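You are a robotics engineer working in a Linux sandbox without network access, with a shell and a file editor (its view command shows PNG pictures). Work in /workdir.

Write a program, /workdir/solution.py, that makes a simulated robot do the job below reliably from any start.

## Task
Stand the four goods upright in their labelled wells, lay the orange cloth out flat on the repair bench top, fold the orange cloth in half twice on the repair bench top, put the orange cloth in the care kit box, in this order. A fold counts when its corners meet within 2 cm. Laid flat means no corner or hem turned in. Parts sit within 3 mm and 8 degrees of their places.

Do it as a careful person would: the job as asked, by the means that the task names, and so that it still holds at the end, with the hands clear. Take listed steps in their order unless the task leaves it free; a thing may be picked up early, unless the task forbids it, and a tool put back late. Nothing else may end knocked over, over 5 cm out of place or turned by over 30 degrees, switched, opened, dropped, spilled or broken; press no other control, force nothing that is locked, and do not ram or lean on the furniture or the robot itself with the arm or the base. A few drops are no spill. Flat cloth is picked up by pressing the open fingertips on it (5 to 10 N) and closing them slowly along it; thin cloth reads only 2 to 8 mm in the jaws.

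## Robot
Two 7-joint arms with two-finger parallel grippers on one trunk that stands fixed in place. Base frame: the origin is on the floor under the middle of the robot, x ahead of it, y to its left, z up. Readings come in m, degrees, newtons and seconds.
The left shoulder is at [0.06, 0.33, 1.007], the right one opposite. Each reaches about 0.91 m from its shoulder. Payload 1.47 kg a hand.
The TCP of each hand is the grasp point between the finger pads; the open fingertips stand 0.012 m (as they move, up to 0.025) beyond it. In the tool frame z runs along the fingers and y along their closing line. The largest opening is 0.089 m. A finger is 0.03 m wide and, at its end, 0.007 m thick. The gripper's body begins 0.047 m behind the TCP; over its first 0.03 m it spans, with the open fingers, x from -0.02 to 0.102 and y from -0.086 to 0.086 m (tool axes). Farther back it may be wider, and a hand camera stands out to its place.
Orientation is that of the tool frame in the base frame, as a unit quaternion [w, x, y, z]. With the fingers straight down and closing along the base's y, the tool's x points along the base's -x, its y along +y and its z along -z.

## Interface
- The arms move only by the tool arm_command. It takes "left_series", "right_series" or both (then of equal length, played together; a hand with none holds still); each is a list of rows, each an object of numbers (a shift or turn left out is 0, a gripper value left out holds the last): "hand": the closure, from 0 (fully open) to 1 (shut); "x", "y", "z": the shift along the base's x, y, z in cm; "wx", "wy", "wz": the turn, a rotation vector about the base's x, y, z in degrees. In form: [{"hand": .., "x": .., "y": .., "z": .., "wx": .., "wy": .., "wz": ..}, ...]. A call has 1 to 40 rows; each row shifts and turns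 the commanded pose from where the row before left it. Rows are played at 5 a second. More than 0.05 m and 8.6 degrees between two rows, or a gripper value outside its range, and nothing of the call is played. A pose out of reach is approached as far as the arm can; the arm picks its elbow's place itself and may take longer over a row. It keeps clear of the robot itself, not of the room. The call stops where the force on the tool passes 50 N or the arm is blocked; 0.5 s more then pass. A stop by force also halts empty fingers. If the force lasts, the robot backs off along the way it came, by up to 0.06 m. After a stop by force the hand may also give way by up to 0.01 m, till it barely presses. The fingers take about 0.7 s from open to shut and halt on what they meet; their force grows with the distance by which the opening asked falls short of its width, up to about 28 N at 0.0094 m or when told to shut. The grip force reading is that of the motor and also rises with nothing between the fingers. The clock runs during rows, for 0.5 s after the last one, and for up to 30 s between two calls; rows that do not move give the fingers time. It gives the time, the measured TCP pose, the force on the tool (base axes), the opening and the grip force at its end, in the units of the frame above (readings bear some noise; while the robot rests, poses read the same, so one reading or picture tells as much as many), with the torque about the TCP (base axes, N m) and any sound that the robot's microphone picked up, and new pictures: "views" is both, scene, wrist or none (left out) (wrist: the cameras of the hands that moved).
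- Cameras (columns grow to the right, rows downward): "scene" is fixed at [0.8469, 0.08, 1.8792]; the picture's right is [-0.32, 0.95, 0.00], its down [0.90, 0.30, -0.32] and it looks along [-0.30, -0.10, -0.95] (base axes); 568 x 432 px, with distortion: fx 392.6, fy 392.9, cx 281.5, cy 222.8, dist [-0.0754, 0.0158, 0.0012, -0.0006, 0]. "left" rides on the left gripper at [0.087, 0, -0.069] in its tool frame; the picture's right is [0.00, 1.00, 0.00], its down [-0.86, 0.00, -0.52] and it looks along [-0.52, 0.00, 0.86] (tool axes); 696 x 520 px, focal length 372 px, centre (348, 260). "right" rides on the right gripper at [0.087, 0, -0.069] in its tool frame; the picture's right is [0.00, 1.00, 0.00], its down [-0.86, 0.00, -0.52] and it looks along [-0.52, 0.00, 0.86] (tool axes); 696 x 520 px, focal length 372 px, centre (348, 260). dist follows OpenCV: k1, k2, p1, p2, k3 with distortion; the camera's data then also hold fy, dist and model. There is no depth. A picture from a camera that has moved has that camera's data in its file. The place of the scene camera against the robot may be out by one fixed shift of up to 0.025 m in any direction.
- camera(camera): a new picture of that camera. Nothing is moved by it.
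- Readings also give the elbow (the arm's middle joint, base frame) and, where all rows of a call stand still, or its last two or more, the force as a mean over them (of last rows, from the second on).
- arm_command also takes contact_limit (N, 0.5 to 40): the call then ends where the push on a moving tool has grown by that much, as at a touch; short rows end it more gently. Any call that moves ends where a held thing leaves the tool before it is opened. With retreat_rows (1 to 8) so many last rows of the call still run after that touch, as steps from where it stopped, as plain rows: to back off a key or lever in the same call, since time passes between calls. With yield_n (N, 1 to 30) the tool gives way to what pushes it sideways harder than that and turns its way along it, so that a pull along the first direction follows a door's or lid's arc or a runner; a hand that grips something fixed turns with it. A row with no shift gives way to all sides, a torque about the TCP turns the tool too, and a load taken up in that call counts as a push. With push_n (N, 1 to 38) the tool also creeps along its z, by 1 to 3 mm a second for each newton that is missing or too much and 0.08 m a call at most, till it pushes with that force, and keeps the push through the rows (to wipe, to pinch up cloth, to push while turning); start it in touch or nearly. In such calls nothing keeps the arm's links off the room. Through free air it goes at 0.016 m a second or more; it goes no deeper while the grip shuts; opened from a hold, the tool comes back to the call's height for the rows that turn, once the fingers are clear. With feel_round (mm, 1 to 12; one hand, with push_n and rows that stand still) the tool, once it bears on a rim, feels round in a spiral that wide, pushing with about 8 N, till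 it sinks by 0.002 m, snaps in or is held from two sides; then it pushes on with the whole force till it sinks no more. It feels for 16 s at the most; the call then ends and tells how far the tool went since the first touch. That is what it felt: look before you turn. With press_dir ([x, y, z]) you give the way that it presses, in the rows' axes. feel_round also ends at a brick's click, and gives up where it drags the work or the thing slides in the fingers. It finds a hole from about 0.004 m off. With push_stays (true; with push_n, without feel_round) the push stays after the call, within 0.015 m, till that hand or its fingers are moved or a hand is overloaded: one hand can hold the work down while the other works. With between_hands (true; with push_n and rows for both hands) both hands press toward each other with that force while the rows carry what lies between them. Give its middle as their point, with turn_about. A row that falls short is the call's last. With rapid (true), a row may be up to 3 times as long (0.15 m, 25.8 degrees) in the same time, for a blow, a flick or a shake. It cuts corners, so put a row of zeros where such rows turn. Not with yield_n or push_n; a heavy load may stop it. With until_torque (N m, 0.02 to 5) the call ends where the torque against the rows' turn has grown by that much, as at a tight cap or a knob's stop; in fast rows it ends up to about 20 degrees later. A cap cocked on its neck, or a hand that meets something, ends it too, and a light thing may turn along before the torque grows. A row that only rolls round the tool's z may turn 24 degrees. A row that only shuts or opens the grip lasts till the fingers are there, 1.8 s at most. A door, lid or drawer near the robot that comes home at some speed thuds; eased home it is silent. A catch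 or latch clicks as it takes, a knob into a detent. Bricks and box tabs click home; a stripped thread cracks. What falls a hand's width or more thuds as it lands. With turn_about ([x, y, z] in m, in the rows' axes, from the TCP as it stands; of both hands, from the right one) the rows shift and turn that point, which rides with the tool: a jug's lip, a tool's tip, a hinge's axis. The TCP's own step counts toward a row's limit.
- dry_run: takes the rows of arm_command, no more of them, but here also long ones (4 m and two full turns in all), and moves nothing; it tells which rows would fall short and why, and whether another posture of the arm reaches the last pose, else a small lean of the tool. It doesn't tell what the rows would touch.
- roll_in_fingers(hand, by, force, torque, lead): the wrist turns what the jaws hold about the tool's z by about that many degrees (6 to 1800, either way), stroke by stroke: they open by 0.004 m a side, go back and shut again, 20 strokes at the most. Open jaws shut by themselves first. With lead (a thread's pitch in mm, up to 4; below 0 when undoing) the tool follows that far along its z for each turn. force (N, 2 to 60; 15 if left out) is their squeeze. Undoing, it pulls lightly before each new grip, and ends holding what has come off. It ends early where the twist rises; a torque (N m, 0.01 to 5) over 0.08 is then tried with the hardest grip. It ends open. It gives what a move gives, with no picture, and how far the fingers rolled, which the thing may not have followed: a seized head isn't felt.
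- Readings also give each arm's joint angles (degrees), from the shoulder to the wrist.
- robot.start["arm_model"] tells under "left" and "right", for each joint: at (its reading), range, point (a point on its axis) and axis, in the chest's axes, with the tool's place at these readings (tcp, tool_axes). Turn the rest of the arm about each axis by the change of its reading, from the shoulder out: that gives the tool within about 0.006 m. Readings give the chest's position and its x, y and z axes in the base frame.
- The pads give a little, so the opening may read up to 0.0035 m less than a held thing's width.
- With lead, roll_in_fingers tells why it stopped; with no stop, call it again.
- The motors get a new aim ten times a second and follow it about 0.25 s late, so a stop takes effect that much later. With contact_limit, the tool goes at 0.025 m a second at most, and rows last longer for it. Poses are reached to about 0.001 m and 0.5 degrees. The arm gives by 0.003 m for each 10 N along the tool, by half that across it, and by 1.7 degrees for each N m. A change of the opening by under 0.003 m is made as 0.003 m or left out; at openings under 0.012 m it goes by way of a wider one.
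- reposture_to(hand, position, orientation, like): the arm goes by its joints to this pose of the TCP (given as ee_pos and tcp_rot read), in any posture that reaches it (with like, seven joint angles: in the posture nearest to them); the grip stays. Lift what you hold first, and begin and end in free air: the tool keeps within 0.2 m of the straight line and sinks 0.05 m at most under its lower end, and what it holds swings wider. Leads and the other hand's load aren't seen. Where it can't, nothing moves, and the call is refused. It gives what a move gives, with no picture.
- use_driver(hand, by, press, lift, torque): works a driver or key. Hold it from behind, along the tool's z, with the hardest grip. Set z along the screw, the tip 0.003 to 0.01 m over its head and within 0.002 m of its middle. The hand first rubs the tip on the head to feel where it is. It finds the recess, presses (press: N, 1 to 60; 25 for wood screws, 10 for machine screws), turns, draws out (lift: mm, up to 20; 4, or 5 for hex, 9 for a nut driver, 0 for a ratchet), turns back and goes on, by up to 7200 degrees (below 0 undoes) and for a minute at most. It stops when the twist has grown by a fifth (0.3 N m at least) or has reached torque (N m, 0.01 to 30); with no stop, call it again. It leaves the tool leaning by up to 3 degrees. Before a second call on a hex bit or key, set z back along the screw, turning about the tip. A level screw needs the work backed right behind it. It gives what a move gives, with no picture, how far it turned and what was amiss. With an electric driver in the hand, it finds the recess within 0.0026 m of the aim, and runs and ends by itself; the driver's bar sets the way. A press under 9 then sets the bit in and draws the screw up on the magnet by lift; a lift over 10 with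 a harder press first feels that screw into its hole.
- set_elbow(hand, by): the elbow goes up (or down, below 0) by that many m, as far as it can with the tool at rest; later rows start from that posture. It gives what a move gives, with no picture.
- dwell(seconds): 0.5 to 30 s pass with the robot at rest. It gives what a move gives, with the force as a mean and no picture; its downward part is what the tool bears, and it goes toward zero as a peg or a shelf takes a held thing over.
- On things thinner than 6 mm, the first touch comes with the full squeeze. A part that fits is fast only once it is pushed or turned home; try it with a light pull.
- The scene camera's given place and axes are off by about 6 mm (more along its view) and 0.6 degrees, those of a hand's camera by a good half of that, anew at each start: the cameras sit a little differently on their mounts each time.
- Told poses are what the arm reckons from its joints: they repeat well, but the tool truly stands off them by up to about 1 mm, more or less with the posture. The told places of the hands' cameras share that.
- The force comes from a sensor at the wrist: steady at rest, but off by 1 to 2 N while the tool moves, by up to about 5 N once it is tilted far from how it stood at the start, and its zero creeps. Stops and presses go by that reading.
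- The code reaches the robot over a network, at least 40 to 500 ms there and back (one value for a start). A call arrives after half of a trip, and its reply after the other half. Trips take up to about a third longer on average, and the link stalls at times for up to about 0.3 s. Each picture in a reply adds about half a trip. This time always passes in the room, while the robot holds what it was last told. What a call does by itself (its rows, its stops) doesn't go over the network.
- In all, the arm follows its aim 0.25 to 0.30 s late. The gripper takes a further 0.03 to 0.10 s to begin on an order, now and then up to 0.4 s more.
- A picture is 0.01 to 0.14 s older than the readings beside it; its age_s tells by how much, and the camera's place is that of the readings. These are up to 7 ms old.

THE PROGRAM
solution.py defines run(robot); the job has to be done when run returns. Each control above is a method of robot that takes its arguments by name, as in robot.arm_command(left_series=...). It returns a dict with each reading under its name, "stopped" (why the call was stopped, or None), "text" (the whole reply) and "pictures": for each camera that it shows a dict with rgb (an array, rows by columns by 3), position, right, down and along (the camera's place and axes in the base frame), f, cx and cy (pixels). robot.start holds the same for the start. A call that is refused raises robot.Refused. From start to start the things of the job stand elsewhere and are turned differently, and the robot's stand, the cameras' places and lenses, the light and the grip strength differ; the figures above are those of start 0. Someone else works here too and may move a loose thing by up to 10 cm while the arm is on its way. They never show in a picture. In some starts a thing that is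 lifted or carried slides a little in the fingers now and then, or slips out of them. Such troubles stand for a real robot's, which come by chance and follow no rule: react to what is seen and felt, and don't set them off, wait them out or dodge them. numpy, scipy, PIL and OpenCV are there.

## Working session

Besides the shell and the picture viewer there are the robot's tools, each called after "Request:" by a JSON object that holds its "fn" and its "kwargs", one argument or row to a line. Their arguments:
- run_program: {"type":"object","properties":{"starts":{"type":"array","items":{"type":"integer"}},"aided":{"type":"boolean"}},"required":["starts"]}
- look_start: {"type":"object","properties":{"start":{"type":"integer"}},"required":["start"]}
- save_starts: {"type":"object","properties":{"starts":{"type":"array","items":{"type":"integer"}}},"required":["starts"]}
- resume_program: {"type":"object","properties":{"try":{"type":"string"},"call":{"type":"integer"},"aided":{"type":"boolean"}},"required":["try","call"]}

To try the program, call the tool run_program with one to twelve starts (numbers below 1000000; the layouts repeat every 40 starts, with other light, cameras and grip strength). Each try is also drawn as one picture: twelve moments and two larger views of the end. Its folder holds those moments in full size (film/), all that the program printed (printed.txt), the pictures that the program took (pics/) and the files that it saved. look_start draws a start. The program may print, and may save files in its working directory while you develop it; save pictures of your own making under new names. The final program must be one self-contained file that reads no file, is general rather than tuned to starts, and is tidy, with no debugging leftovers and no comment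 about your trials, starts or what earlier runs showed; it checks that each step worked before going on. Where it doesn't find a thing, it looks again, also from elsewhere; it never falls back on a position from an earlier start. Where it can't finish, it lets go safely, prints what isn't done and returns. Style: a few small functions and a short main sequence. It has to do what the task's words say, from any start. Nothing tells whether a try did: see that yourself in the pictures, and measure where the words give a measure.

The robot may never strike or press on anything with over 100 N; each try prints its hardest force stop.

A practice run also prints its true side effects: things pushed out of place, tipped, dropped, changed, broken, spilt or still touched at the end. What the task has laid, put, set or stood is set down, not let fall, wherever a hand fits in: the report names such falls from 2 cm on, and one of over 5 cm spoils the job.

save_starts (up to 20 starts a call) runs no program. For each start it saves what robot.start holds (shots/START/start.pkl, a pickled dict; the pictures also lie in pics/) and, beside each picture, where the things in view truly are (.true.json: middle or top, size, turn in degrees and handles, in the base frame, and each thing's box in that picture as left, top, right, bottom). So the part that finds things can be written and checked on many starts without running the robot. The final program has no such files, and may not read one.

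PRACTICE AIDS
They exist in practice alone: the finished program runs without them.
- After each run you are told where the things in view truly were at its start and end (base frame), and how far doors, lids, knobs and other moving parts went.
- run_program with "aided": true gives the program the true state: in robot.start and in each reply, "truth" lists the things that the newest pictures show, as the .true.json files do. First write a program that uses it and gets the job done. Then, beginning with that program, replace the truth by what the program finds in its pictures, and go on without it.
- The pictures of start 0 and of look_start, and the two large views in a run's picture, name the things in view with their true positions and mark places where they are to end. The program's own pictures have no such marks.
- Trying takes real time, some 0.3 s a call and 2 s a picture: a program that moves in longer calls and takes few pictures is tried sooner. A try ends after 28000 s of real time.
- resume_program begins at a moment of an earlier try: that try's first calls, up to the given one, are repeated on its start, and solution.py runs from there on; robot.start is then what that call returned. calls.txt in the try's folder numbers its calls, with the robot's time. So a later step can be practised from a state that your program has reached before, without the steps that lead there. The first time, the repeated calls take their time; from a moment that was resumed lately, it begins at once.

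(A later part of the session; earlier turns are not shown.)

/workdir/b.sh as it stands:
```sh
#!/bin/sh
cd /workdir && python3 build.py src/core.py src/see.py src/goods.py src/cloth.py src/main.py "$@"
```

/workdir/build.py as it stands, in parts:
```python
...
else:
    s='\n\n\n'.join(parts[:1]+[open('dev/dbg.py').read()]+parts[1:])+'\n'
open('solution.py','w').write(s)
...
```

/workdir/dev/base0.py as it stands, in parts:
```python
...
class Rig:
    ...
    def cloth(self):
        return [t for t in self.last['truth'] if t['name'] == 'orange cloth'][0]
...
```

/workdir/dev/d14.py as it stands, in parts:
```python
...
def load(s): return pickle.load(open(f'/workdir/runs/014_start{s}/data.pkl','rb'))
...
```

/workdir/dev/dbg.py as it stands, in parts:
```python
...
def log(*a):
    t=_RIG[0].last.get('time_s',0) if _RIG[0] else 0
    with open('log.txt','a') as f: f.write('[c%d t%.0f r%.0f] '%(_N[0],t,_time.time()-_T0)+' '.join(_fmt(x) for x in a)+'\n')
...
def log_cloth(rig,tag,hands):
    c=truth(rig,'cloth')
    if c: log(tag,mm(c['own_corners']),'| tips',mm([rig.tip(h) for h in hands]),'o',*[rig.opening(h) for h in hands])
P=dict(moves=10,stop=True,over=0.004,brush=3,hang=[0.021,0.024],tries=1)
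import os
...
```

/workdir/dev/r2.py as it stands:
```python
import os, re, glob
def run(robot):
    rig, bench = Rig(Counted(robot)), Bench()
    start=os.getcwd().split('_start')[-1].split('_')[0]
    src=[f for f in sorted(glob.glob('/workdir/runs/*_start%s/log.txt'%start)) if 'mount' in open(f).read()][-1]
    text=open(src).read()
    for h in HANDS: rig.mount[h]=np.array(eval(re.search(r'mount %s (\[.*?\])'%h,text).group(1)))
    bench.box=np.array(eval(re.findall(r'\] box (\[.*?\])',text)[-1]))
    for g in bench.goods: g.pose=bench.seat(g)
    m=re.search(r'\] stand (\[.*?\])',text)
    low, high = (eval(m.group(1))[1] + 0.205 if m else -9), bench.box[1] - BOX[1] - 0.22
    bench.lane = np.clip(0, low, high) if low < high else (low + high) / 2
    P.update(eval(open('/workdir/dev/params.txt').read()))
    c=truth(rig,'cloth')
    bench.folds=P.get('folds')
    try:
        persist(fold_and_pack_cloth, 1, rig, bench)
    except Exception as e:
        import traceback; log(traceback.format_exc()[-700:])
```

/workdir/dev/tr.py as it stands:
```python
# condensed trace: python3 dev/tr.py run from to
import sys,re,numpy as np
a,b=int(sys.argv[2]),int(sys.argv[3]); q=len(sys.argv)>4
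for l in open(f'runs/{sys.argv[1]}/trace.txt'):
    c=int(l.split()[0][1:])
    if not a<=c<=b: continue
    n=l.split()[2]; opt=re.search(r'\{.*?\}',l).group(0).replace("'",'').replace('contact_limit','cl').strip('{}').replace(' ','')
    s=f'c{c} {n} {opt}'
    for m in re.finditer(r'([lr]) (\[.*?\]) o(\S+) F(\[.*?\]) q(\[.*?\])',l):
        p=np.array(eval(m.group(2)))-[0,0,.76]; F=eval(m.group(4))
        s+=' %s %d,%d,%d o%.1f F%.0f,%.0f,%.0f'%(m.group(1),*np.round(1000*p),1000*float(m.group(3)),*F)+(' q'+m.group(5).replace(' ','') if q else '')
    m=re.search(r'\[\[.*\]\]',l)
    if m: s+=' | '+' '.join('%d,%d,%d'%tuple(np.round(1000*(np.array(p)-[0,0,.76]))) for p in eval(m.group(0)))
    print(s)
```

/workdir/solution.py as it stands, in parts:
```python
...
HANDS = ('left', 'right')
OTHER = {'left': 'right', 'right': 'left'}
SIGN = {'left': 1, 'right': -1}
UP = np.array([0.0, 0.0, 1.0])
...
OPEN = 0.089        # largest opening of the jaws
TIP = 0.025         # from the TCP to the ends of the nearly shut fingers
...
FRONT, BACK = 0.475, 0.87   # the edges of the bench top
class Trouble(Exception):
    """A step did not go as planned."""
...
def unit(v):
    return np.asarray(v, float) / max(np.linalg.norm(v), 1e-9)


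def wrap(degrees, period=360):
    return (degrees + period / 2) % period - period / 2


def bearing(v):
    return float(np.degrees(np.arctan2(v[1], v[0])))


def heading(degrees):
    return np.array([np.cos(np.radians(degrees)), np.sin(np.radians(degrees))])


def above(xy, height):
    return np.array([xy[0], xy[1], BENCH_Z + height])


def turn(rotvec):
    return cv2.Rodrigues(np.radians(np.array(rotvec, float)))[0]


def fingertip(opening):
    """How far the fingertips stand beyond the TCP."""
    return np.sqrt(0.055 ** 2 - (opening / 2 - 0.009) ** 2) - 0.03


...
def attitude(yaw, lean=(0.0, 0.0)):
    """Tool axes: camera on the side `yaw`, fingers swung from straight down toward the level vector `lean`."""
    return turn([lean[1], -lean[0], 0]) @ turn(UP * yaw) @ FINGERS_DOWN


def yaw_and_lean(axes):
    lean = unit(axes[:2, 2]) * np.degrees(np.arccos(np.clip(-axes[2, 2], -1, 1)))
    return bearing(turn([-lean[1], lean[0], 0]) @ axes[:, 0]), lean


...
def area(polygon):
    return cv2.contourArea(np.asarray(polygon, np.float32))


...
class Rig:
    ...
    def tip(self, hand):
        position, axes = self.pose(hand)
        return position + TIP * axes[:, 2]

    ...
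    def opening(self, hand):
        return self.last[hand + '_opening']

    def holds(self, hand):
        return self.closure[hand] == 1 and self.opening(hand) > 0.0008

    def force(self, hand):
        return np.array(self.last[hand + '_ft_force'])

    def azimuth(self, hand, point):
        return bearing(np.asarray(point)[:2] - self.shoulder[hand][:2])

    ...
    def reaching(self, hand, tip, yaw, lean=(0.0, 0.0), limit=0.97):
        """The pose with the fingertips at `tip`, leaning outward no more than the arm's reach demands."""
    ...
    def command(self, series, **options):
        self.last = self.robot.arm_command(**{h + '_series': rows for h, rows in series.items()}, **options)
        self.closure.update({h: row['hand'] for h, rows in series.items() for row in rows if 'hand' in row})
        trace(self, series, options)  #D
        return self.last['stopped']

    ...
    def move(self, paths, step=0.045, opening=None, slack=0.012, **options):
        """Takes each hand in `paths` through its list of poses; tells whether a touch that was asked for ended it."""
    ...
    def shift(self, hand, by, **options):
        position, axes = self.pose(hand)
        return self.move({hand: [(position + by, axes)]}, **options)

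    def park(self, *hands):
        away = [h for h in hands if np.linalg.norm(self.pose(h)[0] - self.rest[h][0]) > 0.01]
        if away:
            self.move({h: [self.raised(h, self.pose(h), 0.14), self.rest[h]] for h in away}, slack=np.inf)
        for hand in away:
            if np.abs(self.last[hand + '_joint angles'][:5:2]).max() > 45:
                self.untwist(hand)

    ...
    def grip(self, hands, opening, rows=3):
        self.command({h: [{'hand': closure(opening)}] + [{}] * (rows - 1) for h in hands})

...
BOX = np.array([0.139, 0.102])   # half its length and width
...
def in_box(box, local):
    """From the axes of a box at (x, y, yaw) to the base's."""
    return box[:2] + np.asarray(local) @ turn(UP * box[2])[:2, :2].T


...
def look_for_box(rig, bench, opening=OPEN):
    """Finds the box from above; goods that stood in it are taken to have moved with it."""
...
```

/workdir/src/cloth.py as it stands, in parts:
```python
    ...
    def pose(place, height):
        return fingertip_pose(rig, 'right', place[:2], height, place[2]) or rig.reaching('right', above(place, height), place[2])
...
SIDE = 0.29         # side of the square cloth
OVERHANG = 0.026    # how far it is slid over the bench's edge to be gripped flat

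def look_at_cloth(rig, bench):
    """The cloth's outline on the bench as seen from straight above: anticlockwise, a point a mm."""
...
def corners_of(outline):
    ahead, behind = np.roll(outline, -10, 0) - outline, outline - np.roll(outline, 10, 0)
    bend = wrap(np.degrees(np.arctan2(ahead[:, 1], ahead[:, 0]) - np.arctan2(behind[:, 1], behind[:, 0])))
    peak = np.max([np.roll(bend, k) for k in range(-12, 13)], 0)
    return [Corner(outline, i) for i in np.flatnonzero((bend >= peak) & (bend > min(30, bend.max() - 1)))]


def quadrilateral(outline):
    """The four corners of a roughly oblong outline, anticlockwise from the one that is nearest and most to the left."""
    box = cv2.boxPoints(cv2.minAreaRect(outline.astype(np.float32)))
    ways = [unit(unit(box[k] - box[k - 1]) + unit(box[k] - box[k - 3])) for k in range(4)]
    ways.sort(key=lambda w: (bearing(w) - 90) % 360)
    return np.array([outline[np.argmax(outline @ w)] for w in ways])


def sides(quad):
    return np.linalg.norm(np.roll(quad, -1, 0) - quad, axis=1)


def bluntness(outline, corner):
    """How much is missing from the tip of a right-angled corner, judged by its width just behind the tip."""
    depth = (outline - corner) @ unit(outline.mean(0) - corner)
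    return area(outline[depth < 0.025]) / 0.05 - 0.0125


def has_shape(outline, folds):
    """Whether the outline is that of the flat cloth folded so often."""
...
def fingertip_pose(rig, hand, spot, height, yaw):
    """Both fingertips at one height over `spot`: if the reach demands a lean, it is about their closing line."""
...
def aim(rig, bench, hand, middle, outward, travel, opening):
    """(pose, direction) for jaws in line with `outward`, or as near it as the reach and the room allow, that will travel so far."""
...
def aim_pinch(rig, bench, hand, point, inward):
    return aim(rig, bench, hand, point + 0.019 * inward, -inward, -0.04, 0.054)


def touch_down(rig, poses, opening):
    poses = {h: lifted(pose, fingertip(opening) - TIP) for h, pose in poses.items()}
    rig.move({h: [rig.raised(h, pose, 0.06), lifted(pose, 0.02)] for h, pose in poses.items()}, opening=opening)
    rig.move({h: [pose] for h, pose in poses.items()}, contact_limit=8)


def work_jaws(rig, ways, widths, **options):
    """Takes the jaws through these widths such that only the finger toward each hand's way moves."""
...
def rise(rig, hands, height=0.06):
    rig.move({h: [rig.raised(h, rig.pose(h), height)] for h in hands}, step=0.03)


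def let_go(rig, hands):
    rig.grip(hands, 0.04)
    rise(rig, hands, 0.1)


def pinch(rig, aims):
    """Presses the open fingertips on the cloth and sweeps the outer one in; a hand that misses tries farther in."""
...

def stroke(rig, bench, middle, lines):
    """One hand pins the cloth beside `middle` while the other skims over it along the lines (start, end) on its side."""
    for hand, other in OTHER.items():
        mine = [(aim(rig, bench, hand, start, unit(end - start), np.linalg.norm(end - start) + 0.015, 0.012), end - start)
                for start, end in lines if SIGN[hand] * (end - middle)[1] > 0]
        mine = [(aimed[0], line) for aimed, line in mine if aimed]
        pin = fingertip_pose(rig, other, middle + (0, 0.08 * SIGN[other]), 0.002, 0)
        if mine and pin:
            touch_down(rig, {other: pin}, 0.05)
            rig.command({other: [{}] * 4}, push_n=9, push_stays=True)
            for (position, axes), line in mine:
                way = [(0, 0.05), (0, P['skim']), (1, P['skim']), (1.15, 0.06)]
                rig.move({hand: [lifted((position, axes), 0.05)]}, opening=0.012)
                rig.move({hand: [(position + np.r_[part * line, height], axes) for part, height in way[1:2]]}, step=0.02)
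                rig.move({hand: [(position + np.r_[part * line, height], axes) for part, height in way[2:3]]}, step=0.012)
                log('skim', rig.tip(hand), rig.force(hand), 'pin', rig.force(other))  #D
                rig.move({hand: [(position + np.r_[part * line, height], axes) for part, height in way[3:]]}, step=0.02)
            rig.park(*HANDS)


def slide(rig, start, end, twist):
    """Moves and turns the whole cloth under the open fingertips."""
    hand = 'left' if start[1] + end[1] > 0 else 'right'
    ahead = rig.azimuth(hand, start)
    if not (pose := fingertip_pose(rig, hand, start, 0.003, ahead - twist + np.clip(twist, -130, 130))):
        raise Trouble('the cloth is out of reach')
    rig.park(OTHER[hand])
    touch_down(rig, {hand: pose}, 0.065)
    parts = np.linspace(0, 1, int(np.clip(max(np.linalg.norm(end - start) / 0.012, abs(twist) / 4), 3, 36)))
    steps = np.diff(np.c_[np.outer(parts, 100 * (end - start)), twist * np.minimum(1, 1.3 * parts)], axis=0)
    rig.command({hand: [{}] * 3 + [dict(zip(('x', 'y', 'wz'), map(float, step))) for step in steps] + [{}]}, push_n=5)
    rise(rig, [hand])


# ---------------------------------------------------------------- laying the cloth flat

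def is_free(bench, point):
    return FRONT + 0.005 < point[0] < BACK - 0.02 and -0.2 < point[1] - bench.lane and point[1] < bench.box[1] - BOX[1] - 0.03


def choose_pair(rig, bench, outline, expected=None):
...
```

View /workdir/v/m.png

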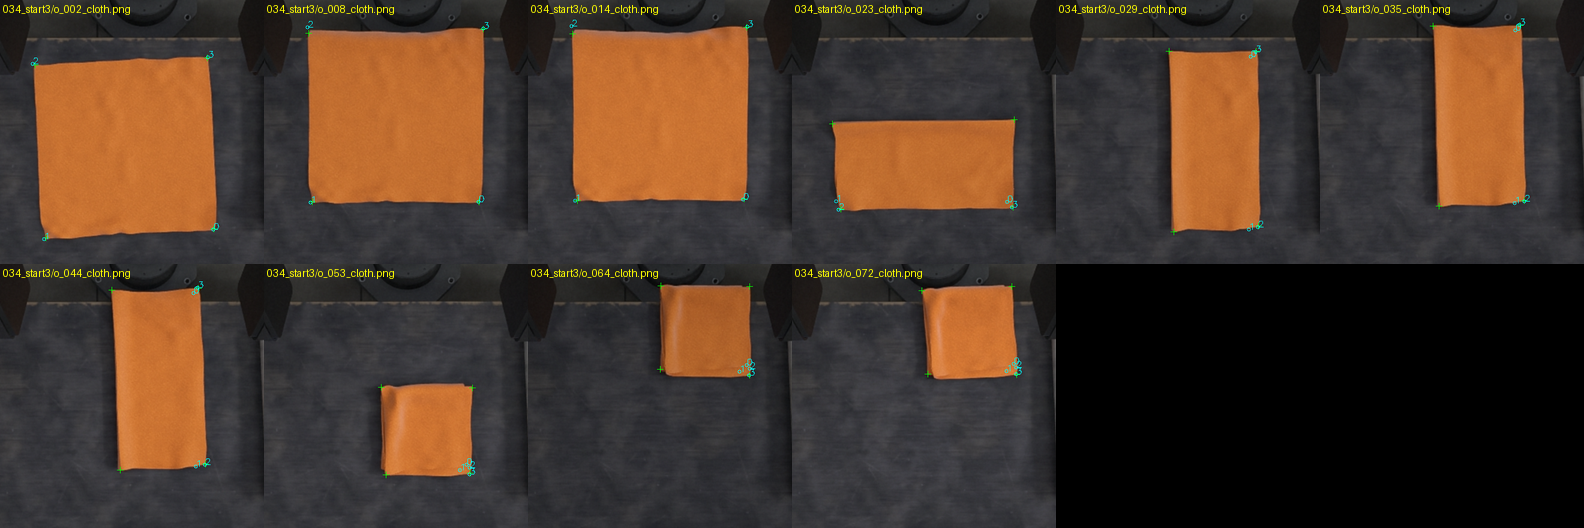

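```bash
cd /workdir
python3 dev/tr.py 034_start3 15 20 q | cut -d'|' -f1; python3 dev/tr.py 034_start3 45 50 q| cut -d'|' -f1; python3 dev/tr.py 034_start3 74 79 q| cut -d'|' -f1; python3 dev/tr.py 031_start5 277 282 q| cut -d'|' -f1; cat dev/kin.py; python3 -c "
import pickle
m=pickle.load(open('shots/0/start.pkl','rb'))['arm_model']['left']; print(m['range'])"
```

```text
c15 n17  l 455,90,8 o80.4 F0,0,0 q[49,17,-15,136,163,14,-43] r 455,-176,9 o80.0 F0,0,0 q[134,-43,-116,161,22,-44,59] 
c16 n7  l 494,88,41 o80.4 F0,0,0 q[43,16,-11,130,152,7,-34] r 492,-176,39 o80.0 F0,0,0 q[130,-35,-110,156,26,-32,59] 
c17 n8  l 457,91,27 o1.6 F1,0,4 q[49,13,-16,137,163,11,-43] r 456,-179,26 o1.6 F1,0,4 q[130,-39,-111,162,22,-39,61] 
c18 n19  l 732,94,43 o1.6 F0,0,0 q[11,61,1,51,25,67,94] r 734,-178,42 o1.6 F-0,0,0 q[166,-67,-139,52,-14,70,103] 
c19 n3  l 732,94,42 o13.6 F0,0,0 q[11,61,1,52,25,67,94] r 734,-178,43 o13.6 F-0,0,0 q[166,-67,-139,52,-14,70,103] 
c20 n9  l 755,94,122 o39.6 F0,0,0 q[10,55,2,53,26,65,93] r 758,-179,122 o39.6 F0,0,0 q[164,-62,-135,52,-14,70,104] 
c45 n17  l 455,55,7 o79.6 F0,0,0 q[57,20,-19,132,166,12,-41] r 455,-66,6 o80.0 F0,0,0 q[108,43,-65,140,140,30,11] 
c46 n7  l 494,55,42 o79.6 F0,0,0 q[49,19,-14,126,155,6,-33] r 494,-65,41 o80.0 F0,0,0 q[104,39,-66,135,127,27,17] 
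c47 n8  l 456,58,25 o2.4 F0,0,3 q[58,17,-21,133,166,10,-42] r 457,-68,28 o2.4 F2,0,7 q[110,39,-68,141,135,27,12] 
c48 n19  l 735,70,44 o2.0 F0,0,0 q[13,63,1,48,25,67,95] r 733,-58,41 o2.0 F0,1,1 q[33,70,-46,48,70,78,85] 
c49 n3  l 735,71,44 o14.0 F0,0,0 q[13,63,1,49,25,66,95] r 733,-58,41 o14.0 F0,1,1 q[33,70,-46,48,70,78,85] 
c50 n9  l 756,72,122 o40.0 F0,0,-0 q[12,56,2,51,26,64,95] r 756,-58,122 o40.0 F0,0,0 q[33,64,-48,49,72,78,84] 
c74 n17  l 454,35,8 o80.0 F0,0,0 q[-11,47,59,144,41,-50,62] 
c75 n7  l 493,35,39 o80.4 F-3,0,-2 q[-13,41,61,139,48,-40,56] 
c76 n8  l 457,38,25 o8.0 F1,-0,1 q[-13,44,62,145,43,-48,61] 
c77 n39  l 614,344,49 o2.8 F0,0,0 q[-30,92,97,32,122,-89,-175] 
c78 n3  l 614,345,49 o20.0 F0,0,0 q[-30,92,97,32,122,-89,-175] 
c79 n7  l 611,362,70 o20.0 F0,0,-0 q[-29,92,108,27,112,-94,-176] 
c277 n17  l 454,-2,8 o80.4 F0,-0,-0 q[104,41,-50,136,29,-1,126] 
c278 n7  l 493,-3,42 o80.4 F0,-0,-0 q[101,39,-54,131,27,3,122] 
c279 n8  l 456,-2,27 o4.1 F-0,-0,2 q[107,39,-54,136,29,0,125] 
c280 n40  l 615,446,48 o3.1 F0,-0,0 q[-74,82,80,86,-41,76,2] 
c281 n3  l 615,446,48 o19.9 F0,-1,0 q[-74,82,80,86,-41,76,2] 
c282 n7  l 615,490,102 o19.9 F-0,-1,0 q[-73,78,83,77,-37,84,0] 
import pickle,numpy as np
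from scipy.spatial.transform import Rotation as Rot
from scipy.optimize import least_squares
S=pickle.load(open('/workdir/shots/0/start.pkl','rb'))
M=S['arm_model'];C=np.array(S['chest position'])
DOWN = np.diag([-1.0, 1.0, -1.0])
def orient(yaw=0.0, tilt=0.0, roll=0.0):
    return Rot.from_euler('ZYX', [yaw, -tilt, roll], degrees=True).as_matrix() @ DOWN
def fk(h,q,full=False):
    m=M[h];R=np.eye(3);t=np.zeros(3);pts=[];axs=[]
    Rs=Rot.from_rotvec(np.array(m['axis'])*np.radians(np.array(q)-m['at'])[:,None]).as_matrix()
    for i in range(7):
        p=np.array(m['point'][i]);pts.append(R@p+t+C);axs.append(R@m['axis'][i])
        t=t+R@(p-Rs[i]@p);R=R@Rs[i]
    P=R@m['tcp']+t+C;Rt=R@np.array(m['tool_axes']).T
    return (P,Rt,np.array(pts),np.array(axs)) if full else (P,Rt)
def ik(h,p,R,q0=None,it=80):
    q=np.array(M[h]['at'] if q0 is None else q0,float);rg=np.array(M[h]['range'])
    for _ in range(it):
        P,Rt,pts,ax=fk(h,q,True)
        e=np.r_[p-P,0.3*Rot.from_matrix(R@Rt.T).as_rotvec()]
        if np.linalg.norm(e)<3e-4:break
        J=np.r_[np.cross(ax,P-pts).T,0.3*ax.T]
        dq=J.T@np.linalg.solve(J@J.T+4e-4*np.eye(6),e)
        dq*=min(1,0.3/np.abs(dq).max())
        q=np.clip(q+np.degrees(dq),rg[:,0],rg[:,1])
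    return q,np.linalg.norm(e)
if __name__=='__main__':
    for z in (0.78,0.85,0.95,1.1,1.2):
      for tilt in (0,15,30,45,60,90):
        q=None
        for r in np.arange(0.55,1,0.005):
            q,e=ik('left',np.array([0.06+r*.866,0.33-r*.5,z]),orient(-30,tilt)@Rot.from_euler('z',-60,degrees=True).as_matrix(),q)
            if e>1e-3:break
        print(z,tilt,round(r-0.005,3),end=' | ')
      print()
[[-175.0, 175.0], [-116.0, 118.0], [-175.0, 175.0], [-3.0, 181.0], [-175.0, 175.0], [-95.0, 178.0], [-175.0, 175.0]]
```

```bash
cd /workdir
python3 - <<'EOF'
import sys; sys.path.insert(0,'dev')
s=open('src/cloth.py').read()
a=s.index('def stroke(rig'); head=s[:a]
head=head.replace("OVERHANG = 0.026    # how far it is slid over the bench's edge to be gripped flat","OVERHANG = (0.021, 0.023, 0.026)    # how far it juts over the bench's edge to be gripped flat, by its number of folds")
body='''def stroke(rig, bench, middle, lines):
    """One hand pins the cloth beside `middle` while the other skims over it along the lines (start, end) on its side."""
    for hand, other in OTHER.items():
        mine = [(aim(rig, bench, hand, start, unit(end - start), np.linalg.norm(end - start) + 0.015, 0.012), end - start)
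                for start, end in lines if SIGN[hand] * (end - middle)[1] > 0]
        path = [(aimed[0][0] + np.r_[part * line, height], aimed[0][1]) for aimed, line in mine if aimed
                for part, height in ((-0.1, 0.04), (-0.1, 0.003), (0, 0.001), (1, 0.001), (1.15, 0.05))]
        if path and (pin := fingertip_pose(rig, other, middle + (0, 0.08 * SIGN[other]), 0.002, 0)):
            rig.park(hand)
            touch_down(rig, {other: pin}, 0.05)
            rig.command({other: [{}] * 4}, push_n=9, push_stays=True)
            rig.move({hand: path[:1]}, opening=0.012)
            rig.move({hand: path[1:]}, step=0.012)
            rig.park(*HANDS)


def slide(rig, start, end, twist):
    """Moves and turns the whole cloth under the open fingertips."""
    hand = 'left' if start[1] + end[1] > 0 else 'right'
    far = max(start, end, key=lambda spot: np.linalg.norm(spot - rig.shoulder[hand][:2]))
    if not (pose := fingertip_pose(rig, hand, far, 0.003, rig.azimuth(hand, start) - twist + np.clip(twist, -130, 130))):
        raise Trouble('the cloth is out of reach')
    rig.park(OTHER[hand])
    touch_down(rig, {hand: (pose[0] + np.r_[start - far, 0], pose[1])}, 0.065)
    parts = np.linspace(0, 1, int(np.clip(max(np.linalg.norm(end - start) / 0.012, abs(twist) / 4), 3, 36)))
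    steps = np.diff(np.c_[np.outer(parts, 100 * (end - start)), twist * parts], axis=0)
    rig.command({hand: [{}] * 3 + [dict(zip(('x', 'y', 'wz'), map(float, step))) for step in steps] + [{}]}, push_n=5)
    rise(rig, [hand])


# ---------------------------------------------------------------- holding the cloth by an edge

def draw_to_edge(rig, side, overhang, y):
    """Slides the cloth till the side with these ends (left, right) juts over the bench's edge."""
    ahead = bearing(side[0] - side[1]) - 90
    slide(rig, np.mean(side, 0) + 0.075 * heading(ahead), np.array([FRONT - overhang + 0.075, y]), -wrap(ahead))


def edgewise(rig, hand, tip, forward, inward):
    """The pose with the pads parallel to the bench's edge, the fingers leaning forward and toward the other hand."""
    axes = turn([0, -forward, 0]) @ attitude(90 * SIGN[hand], (0, -inward * SIGN[hand]))
    return rig.reaching(hand, tip, *yaw_and_lean(axes))


def grip_overhang(rig, places):
    """Each hand brings its lower finger up under the jutting cloth at its y, shuts the upper one on it and lifts it.

    The strong inward lean on the way there and back takes the wrist round its straight position."""
    def poses(opening, *way):
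        paths = {h: [edgewise(rig, h, above((FRONT + x, y), z), *leans) for x, z, *leans in way] for h, y in places.items()}
        return {h: [(p + SIGN[h] * opening / 2 * a[:, 1] + (TIP - fingertip(opening)) * a[:, 2], a) for p, a in path]
                for h, path in paths.items()}
    rig.park(*HANDS)
    rig.move(poses(0.08, (0, 0.11, 5, 42), (-0.045, 0.05, 35, 38), (-0.045, -0.027, 35, 24)), opening=0.08)
    rig.move(poses(0.08, (-0.01, -0.027, 35, 24), (-0.006, 0.007, 35, 24)), step=0.015)
    work_jaws(rig, dict.fromkeys(places, heading(0)), np.r_[np.linspace(0.08, 0.012, 5), 0])
    log_cloth(rig, 'flat', places); log('q', [rig.force(h)[2] for h in places], [rig.last[h + '_joint angles'] for h in places])  #D
    rig.move(poses(0, (0, 0.03, 32, 35), (0.015, 0.045, 10, 35)), step=0.02)
    if not all(map(rig.holds, places)):
        rig.move({h: [edgewise(rig, h, above((FRONT - 0.006, y), 0.015), 30, 24)] for h, y in places.items()})
        raise Trouble('the fingers missed the edge of the cloth')


def lay_edge(rig, ends, inward):
    """Lets go of the upright edge and tips it forward with the near fingers."""
    log_cloth(rig, 'landed', HANDS); log('q', [rig.last[h + '_joint angles'] for h in HANDS])  #D
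    held = all(map(rig.holds, HANDS))
    rig.grip(HANDS, 0.014)
    rig.move({h: [edgewise(rig, h, above(end + (0.025, 0), z), -10, inward) for z in (0.02, 0.1)] for h, end in zip(HANDS, ends)},
             step=0.015, opening=0.04)
    return held


# ---------------------------------------------------------------- laying the cloth flat

DRAPE = ((-0.05, 0.31), (-0.05, 0.21), (0.05, 0.07), (0.26, 0.035), (0.285, 0.02))    # (x from the bench's edge, height)


def is_free(bench, point):
    return FRONT + 0.005 < point[0] < BACK - 0.02 and -0.2 < point[1] - bench.lane and point[1] < bench.box[1] - BOX[1] - 0.03


class Pair:
    """Two sharp points of the outline, scored by how much they look like the ends of one hem."""

    def __init__(self, outline, left, right):
        self.corners, self.points = (left, right), np.array([left.point, right.point])
        self.gap, self.skew = np.linalg.norm(left.point - right.point), wrap(bearing(left.point - right.point) - 90)
        depth, across = ((outline - right.point) @ turn(UP * self.skew)[:2, :2]).T
        self.is_near = depth.mean() > 0
        rim = [(depth * np.sign(depth.mean()))[abs(across - part * self.gap) < 0.005].min(initial=1) for part in np.linspace(0.1, 0.9, 9)]
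        crooked = max(np.abs(rim).max(), min(depth.max(), -depth.min()))
        self.is_hem = crooked < 0.009 and 0.8 * SIDE < self.gap < 1.06 * SIDE and max(left.score, right.score) > 0.05
        self.score = (left.score + right.score + (0.3 + 6 * max(left.score, right.score) / (1 + (crooked / 0.025) ** 2)) * min(self.gap, 0.28)
                      - 0.5 * crooked - 4 * area(outline) * (self.gap > 1.12 * SIDE) - abs(self.skew) / 9000)

    def aims(self, rig, bench):
        aims = {h: is_free(bench, c.point) and aim_pinch(rig, bench, h, c.point, c.inward) for h, c in zip(HANDS, self.corners)}
        return aims if abs(self.skew) < 40 and all(aims.values()) else None


def pairs_of(outline, expected=None):
    """The pairs to lift the cloth by, best first; once it is half open, only those that it lies beyond."""
    pairs = [Pair(outline, a, b) for a, b in product(corners_of(outline), repeat=2) if np.linalg.norm(a.point - b.point) > 0.15]
    pairs = [p for p in pairs if (p.is_near if p.is_hem or area(outline) > 0.5 * SIDE ** 2 else abs(p.skew) < 90)]
    return sorted(pairs, key=lambda p: (expected is not None and np.linalg.norm(p.points - expected, axis=1).clip(0.03, 0.06).sum()) - p.score)


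def pull_taut(rig, stage, gap):
    """Parts the hands till the cloth between them begins to pull; returns their distance."""
    slack = np.inf
    while True:
        rig.move(stage(gap, (0.125, 0.31)), step=0.03)
        if not all(map(rig.holds, HANDS)):
            raise Trouble('the cloth slipped out')
        pull = (rig.force('right')[1] - rig.force('left')[1]) / 2
        slack = min(slack + 0.1, pull)
        if pull - slack > 0.7 or gap > 1.3 * SIDE:
            log('taut', gap, pull - slack, rig.opening('left'), rig.opening('right'))  #D
            return gap - min(0.012, (pull - slack) / 300)
        gap += 0.012 if abs(gap - 0.87 * SIDE) < 0.03 else 0.02


def spread(rig, bench, pair):
    """Pinches up two points, pulls them apart and draws the cloth onto the bench over its edge, which opens what is tucked under."""
    def stage(gap, *way):
        return {h: [rig.reaching(h, above((FRONT + x, bench.lane - 0.02 + SIGN[h] * gap / 2), z), yaws[h], (0, -(5 + 25 * z) * SIGN[h]))
                    for x, z in way] for h in HANDS}
    pinch(rig, pair.aims(rig, bench))
    yaws = {h: rig.yaw(h) - pair.skew - wrap(bearing(c.inward) - pair.skew - 180 * (not pair.is_near)) for h, c in zip(HANDS, pair.corners)}
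    yaws = {h: SIGN[h] * np.clip(SIGN[h] * yaw + 45, -20, 125) for h, yaw in yaws.items()}
    gap = np.clip(0.9 * np.linalg.norm(rig.tip('left') - rig.tip('right')), 0.09, 0.78 * SIDE)
    rise(rig, HANDS, 0.08)
    rig.move(stage(pull_taut(rig, stage, gap), *DRAPE), step=0.025)
    let_go(rig, HANDS)


def turn_over(rig, bench, pair):
    """Takes a hem by its ends without creasing it and draws the cloth off the bench and on again."""
    draw_to_edge(rig, pair.points, OVERHANG[0], bench.lane - 0.03)
    places = {h: bench.lane - 0.03 + SIGN[h] * (pair.gap / 2 - 0.018) for h in HANDS}
    grip_overhang(rig, places)
    rig.move({h: [edgewise(rig, h, above((FRONT + x, y), z), -35 * x, 5) for x, z in ((0.05, 0.28), *DRAPE)] for h, y in places.items()},
             step=0.025)
    lay_edge(rig, np.array([(FRONT + DRAPE[-1][0], y) for y in places.values()]), 5)


def trail(rig, bench, hand):
    """Lays what one hand holds along the middle of the free part of the bench."""
    rig.grip([OTHER[hand]], OPEN)
    rise(rig, [hand], 0.3)
    rig.park(OTHER[hand])
    way = [((0.62, bench.lane - 0.15 * SIGN[hand]), 0.38), ((0.62, bench.lane + 0.15 * SIGN[hand]), 0.02)]
    rig.move({hand: [rig.reaching(hand, above(xy, height), 30 * SIGN[hand]) for xy, height in way]}, step=0.03)
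    let_go(rig, [hand])


def drag_out(rig, bench, outline):
    hand = 'left' if outline[:, 1].mean() > 0 else 'right'
    corners = sorted((c for c in corners_of(outline) if is_free(bench, c.point)), key=lambda c: -c.score)
    places = [(c.point, c.inward) for c in corners] + [(outline.mean(0), heading(90))]
    pinch(rig, {hand: next(filter(None, (aim_pinch(rig, bench, hand, *place) for place in places)), None)})
    trail(rig, bench, hand)


def open_out(rig, bench, outline):
    """Turns the best pair toward the robot and lifts the cloth by it."""
    pairs, start = pairs_of(outline), outline.mean(0)
    if pairs and is_free(bench, start) and (abs(pairs[0].skew) > 20 if pairs[0].is_hem else not pairs[0].aims(rig, bench)):
        turned = (np.r_[pairs[0].points, outline] - start) @ turn(UP * pairs[0].skew)[:2, :2]
        end = (0.65, bench.lane) - (turned.max(0) + turned.min(0)) / 2
        slide(rig, start, end, -pairs[0].skew)
        outline = look_at_cloth(rig, bench)
        pairs = pairs_of(outline, end + turned[:2])
    if not (pair := next((p for p in pairs if p.is_hem and abs(p.skew) < 25 or p.aims(rig, bench)), None)):
        return drag_out(rig, bench, outline)
    log('pair', pair.points, pair.is_hem, pair.score)  #D
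    try:
        (turn_over if pair.is_hem and abs(pair.skew) < 25 else spread)(rig, bench, pair)
    except Trouble as trouble:
        log('TROUBLE in spread', trouble)  #D
        if holding := [h for h in HANDS if rig.holds(h)]:
            trail(rig, bench, holding[0])
        else:
            drag_out(rig, bench, look_at_cloth(rig, bench))


def stroke_corners(rig, bench, outline):
    """Skims outward over the corners that are blunt."""
    edges = np.roll(outline, -25, 0) - outline
    axes = turn(UP * np.angle(np.sum(np.exp(4j * np.arctan2(edges[:, 1], edges[:, 0]))), deg=True) / 4)[:2, :2]
    local = outline @ axes
    middle, lines = axes @ (local.max(0) + local.min(0)) / 2, []
    for seen in quadrilateral(outline):
        corner = middle + axes @ (np.sign((seen - middle) @ axes) * np.ptp(local, axis=0) / 2)
        outward = unit(corner - middle)
        if bluntness(outline, seen) > 0.004:
            lines.append((corner - np.clip(0.04 + 2 * (corner - seen) @ outward, 0.07, 0.12) * outward, corner + 0.005 * outward))
    log('strokes', len(lines))  #D
    stroke(rig, bench, middle, lines)


def lay_flat(rig, bench, outline):
    """Opens the cloth out till it is nearly square, then strokes it for as long as that enlarges it."""
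    least = 0.88 * SIDE ** 2
    for _ in range(P['moves']):
        if area(outline) > least:
            least = area(outline) + 0.02 * SIDE ** 2
            stroke_corners(rig, bench, outline)
        else:
            least = 0.88 * SIDE ** 2
            open_out(rig, bench, outline)
        outline = look_at_cloth(rig, bench)
        if has_shape(outline, 0):
            return
    raise Trouble('the cloth does not come flat')


# ---------------------------------------------------------------- folding and packing the cloth

ARCH = ((0.4, 0.09), (0.6, 0.09), (0.92, 0.044), (1, 0.022))     # (part of the way, height) of a fold


def offer_side(rig, bench, quad, y):
    """Slides the cloth till the side between its first two corners juts over the edge; returns its corners there."""
    overhang, twist = OVERHANG[bench.folds], wrap(90 - bearing(quad[0] - quad[1]))
    if abs(twist) > 20:
        slide(rig, quad.mean(0), np.array([FRONT + 0.02 + sides(quad)[1] / 2, y]), twist)
        quad = quadrilateral(look_at_cloth(rig, bench))
    lengths = sides(quad)[::-2]
    for _ in range(3):
        draw_to_edge(rig, quad[:2], overhang, y)
        quad = quadrilateral(look_at_cloth(rig, bench))
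        quad[:2, 0] = quad[:1:-1, 0] - lengths
        log('there', quad)  #D
        if abs(quad[:2, 0] - FRONT + overhang).max() < 0.007:
            return quad
    raise Trouble('the cloth does not slide to the edge')


def fold(rig, bench, outline):
    """Both hands take a short side by its ends and lay it on the other one; tells whether they kept hold of it."""
    quad = quadrilateral(outline)
    quad = offer_side(rig, bench, np.roll(quad, int(sides(quad)[0] > 1.4 * sides(quad)[1]), 0), min(0, bench.lane - 0.04 + 0.06 * bench.folds))
    grip_overhang(rig, {h: corner[1] - 0.018 * SIGN[h] for h, corner in zip(HANDS, quad)})
    starts, inward = np.array([rig.tip(h)[:2] for h in HANDS]), (5, 22)[bench.folds]
    ends = np.c_[quad[:1:-1, 0] + quad[:2, 0] - FRONT + P['over'][bench.folds], starts[:, 1] + np.mean(quad[2:, 1] - quad[:2, 1])]
    rig.move({h: [edgewise(rig, h, above(start + part * (end - start), z), 10 - 20 * part, 35 + part * (inward - 35)) for part, z in ARCH]
              for h, start, end in zip(HANDS, starts, ends)}, step=0.02)
    return lay_edge(rig, ends, inward)


def pack(rig, bench, outline):
    """The left hand grips the last fold over the bench's edge and draws the cloth into the box over its side wall."""
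    look_for_box(rig, bench)
    quad = offer_side(rig, bench, quadrilateral(outline), bench.box[1] - 0.24)
    grip_overhang(rig, {'left': quad[:2, 1].mean()})
    middle, ready, yaw = quad.mean(0), in_box(bench.box, (-0.038, -0.22)), bench.box[2] - 90
    way = [(middle + part * (ready - middle) - (middle[0] - FRONT) * heading(part * yaw), 0.04, part * yaw) for part in (0.25, 0.5, 0.75, 1)]
    way += [(in_box(bench.box, (-0.038, y)), z, yaw) for y, z in ((-0.13, 0.07), (-0.04, 0.06), (0.055, 0.03))]
    rig.move({'left': [rig.reaching('left', above(xy, z), back + 90, 38 * heading(yaw)) for xy, z, back in way]}, step=0.014)
    log_cloth(rig, 'at', ['left']); log('q', rig.last['left_joint angles'])  #D
    rig.grip(['left'], 0.02)
    rig.shift('left', -0.07 * rig.pose('left')[1][:, 2], step=0.015, slack=0.05)
    rise(rig, ['left'], 0.15)


def is_packed(bench, outline):
    local = (outline - bench.box[:2]) @ turn(UP * bench.box[2])[:2, :2]
    return np.abs(local - (-0.035, 0)).max() < 0.103


def fold_and_pack_cloth(rig, bench):
    """Looks at the cloth after every move and goes on from what it sees; a bad fold is spread out again."""
    rig.rest = {h: rig.reaching(h, above((0.6, bench.lane + 0.33 * SIGN[h]), 0.3), 0) for h in HANDS}
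    bench.clutter, folded = np.zeros((0, 3)), False
    for _ in range(12):
        outline = look_at_cloth(rig, bench)
        possible = [0] if bench.folds is None else [bench.folds + bool(folded), bench.folds, 0]
        bench.folds = next((n for n in possible if has_shape(outline, n)), None)
        if bench.folds == 2 and is_packed(bench, outline):
            return
        if P['stop'] and bench.folds is None and len(possible) > 1: return  #D
        folded = {None: lay_flat, 0: fold, 1: fold, 2: pack}[bench.folds](rig, bench, outline)
    raise Trouble('the cloth does not come right')
'''
open('src/cloth.py','w').write(head+body)
d=open('dev/dbg.py').read()
d=d.replace("over=0.004,brush=3,hang=[0.021,0.024]","over=[0.002,0.006]")
open('dev/dbg.py','w').write(d)
EOF
echo "dict(moves=4)" > dev/params.txt; ./b.sh dev/r2.py
cat > dev/e5.py <<'EOF'
# draws the best pair on saved outlines
import sys,glob,pickle,os
os.chdir('/workdir'); exec(open('solution.py').read()); log=lambda *a:None
ims=[]
for f in sorted(sum((glob.glob(a) for a in sys.argv[1:]),[])):
    d=pickle.load(open(f,'rb')); o=d['outline']; t=d['truth']
    if o is None or not t or not 0.33<t['lies_open']<0.95 or has_shape(o,1): continue
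    im=cv2.imdecode(d['rgb'],1)[...,::-1].copy(); px=lambda q:tuple(int(round(v)) for v in ((np.array(q[:2])-d['low'])*1000)[::-1])
    ps=pairs_of(o)
    for q in t['own_corners']: cv2.circle(im,px(q),6,(255,255,0),-1)
    if ps: cv2.line(im,px(ps[0].points[0]),px(ps[0].points[1]),(0,255,0) if ps[0].is_hem else (255,255,255),4)
    ims.append(cv2.resize(im[10:450,130:570],None,fx=.35,fy=.35,interpolation=cv2.INTER_AREA))
ims+=[ims[0]*0]*(-len(ims)%10)
cv2.imwrite('v/m.png',np.vstack([np.hstack(ims[i:i+10]) for i in range(0,len(ims),10)]))
EOF
time python3 dev/e5.py 'runs/031*/o_*.pkl' 'runs/018*/o_*.pkl'
```

```text
real	0m3.324s
user	0m3.015s
sys	0m0.212s
```

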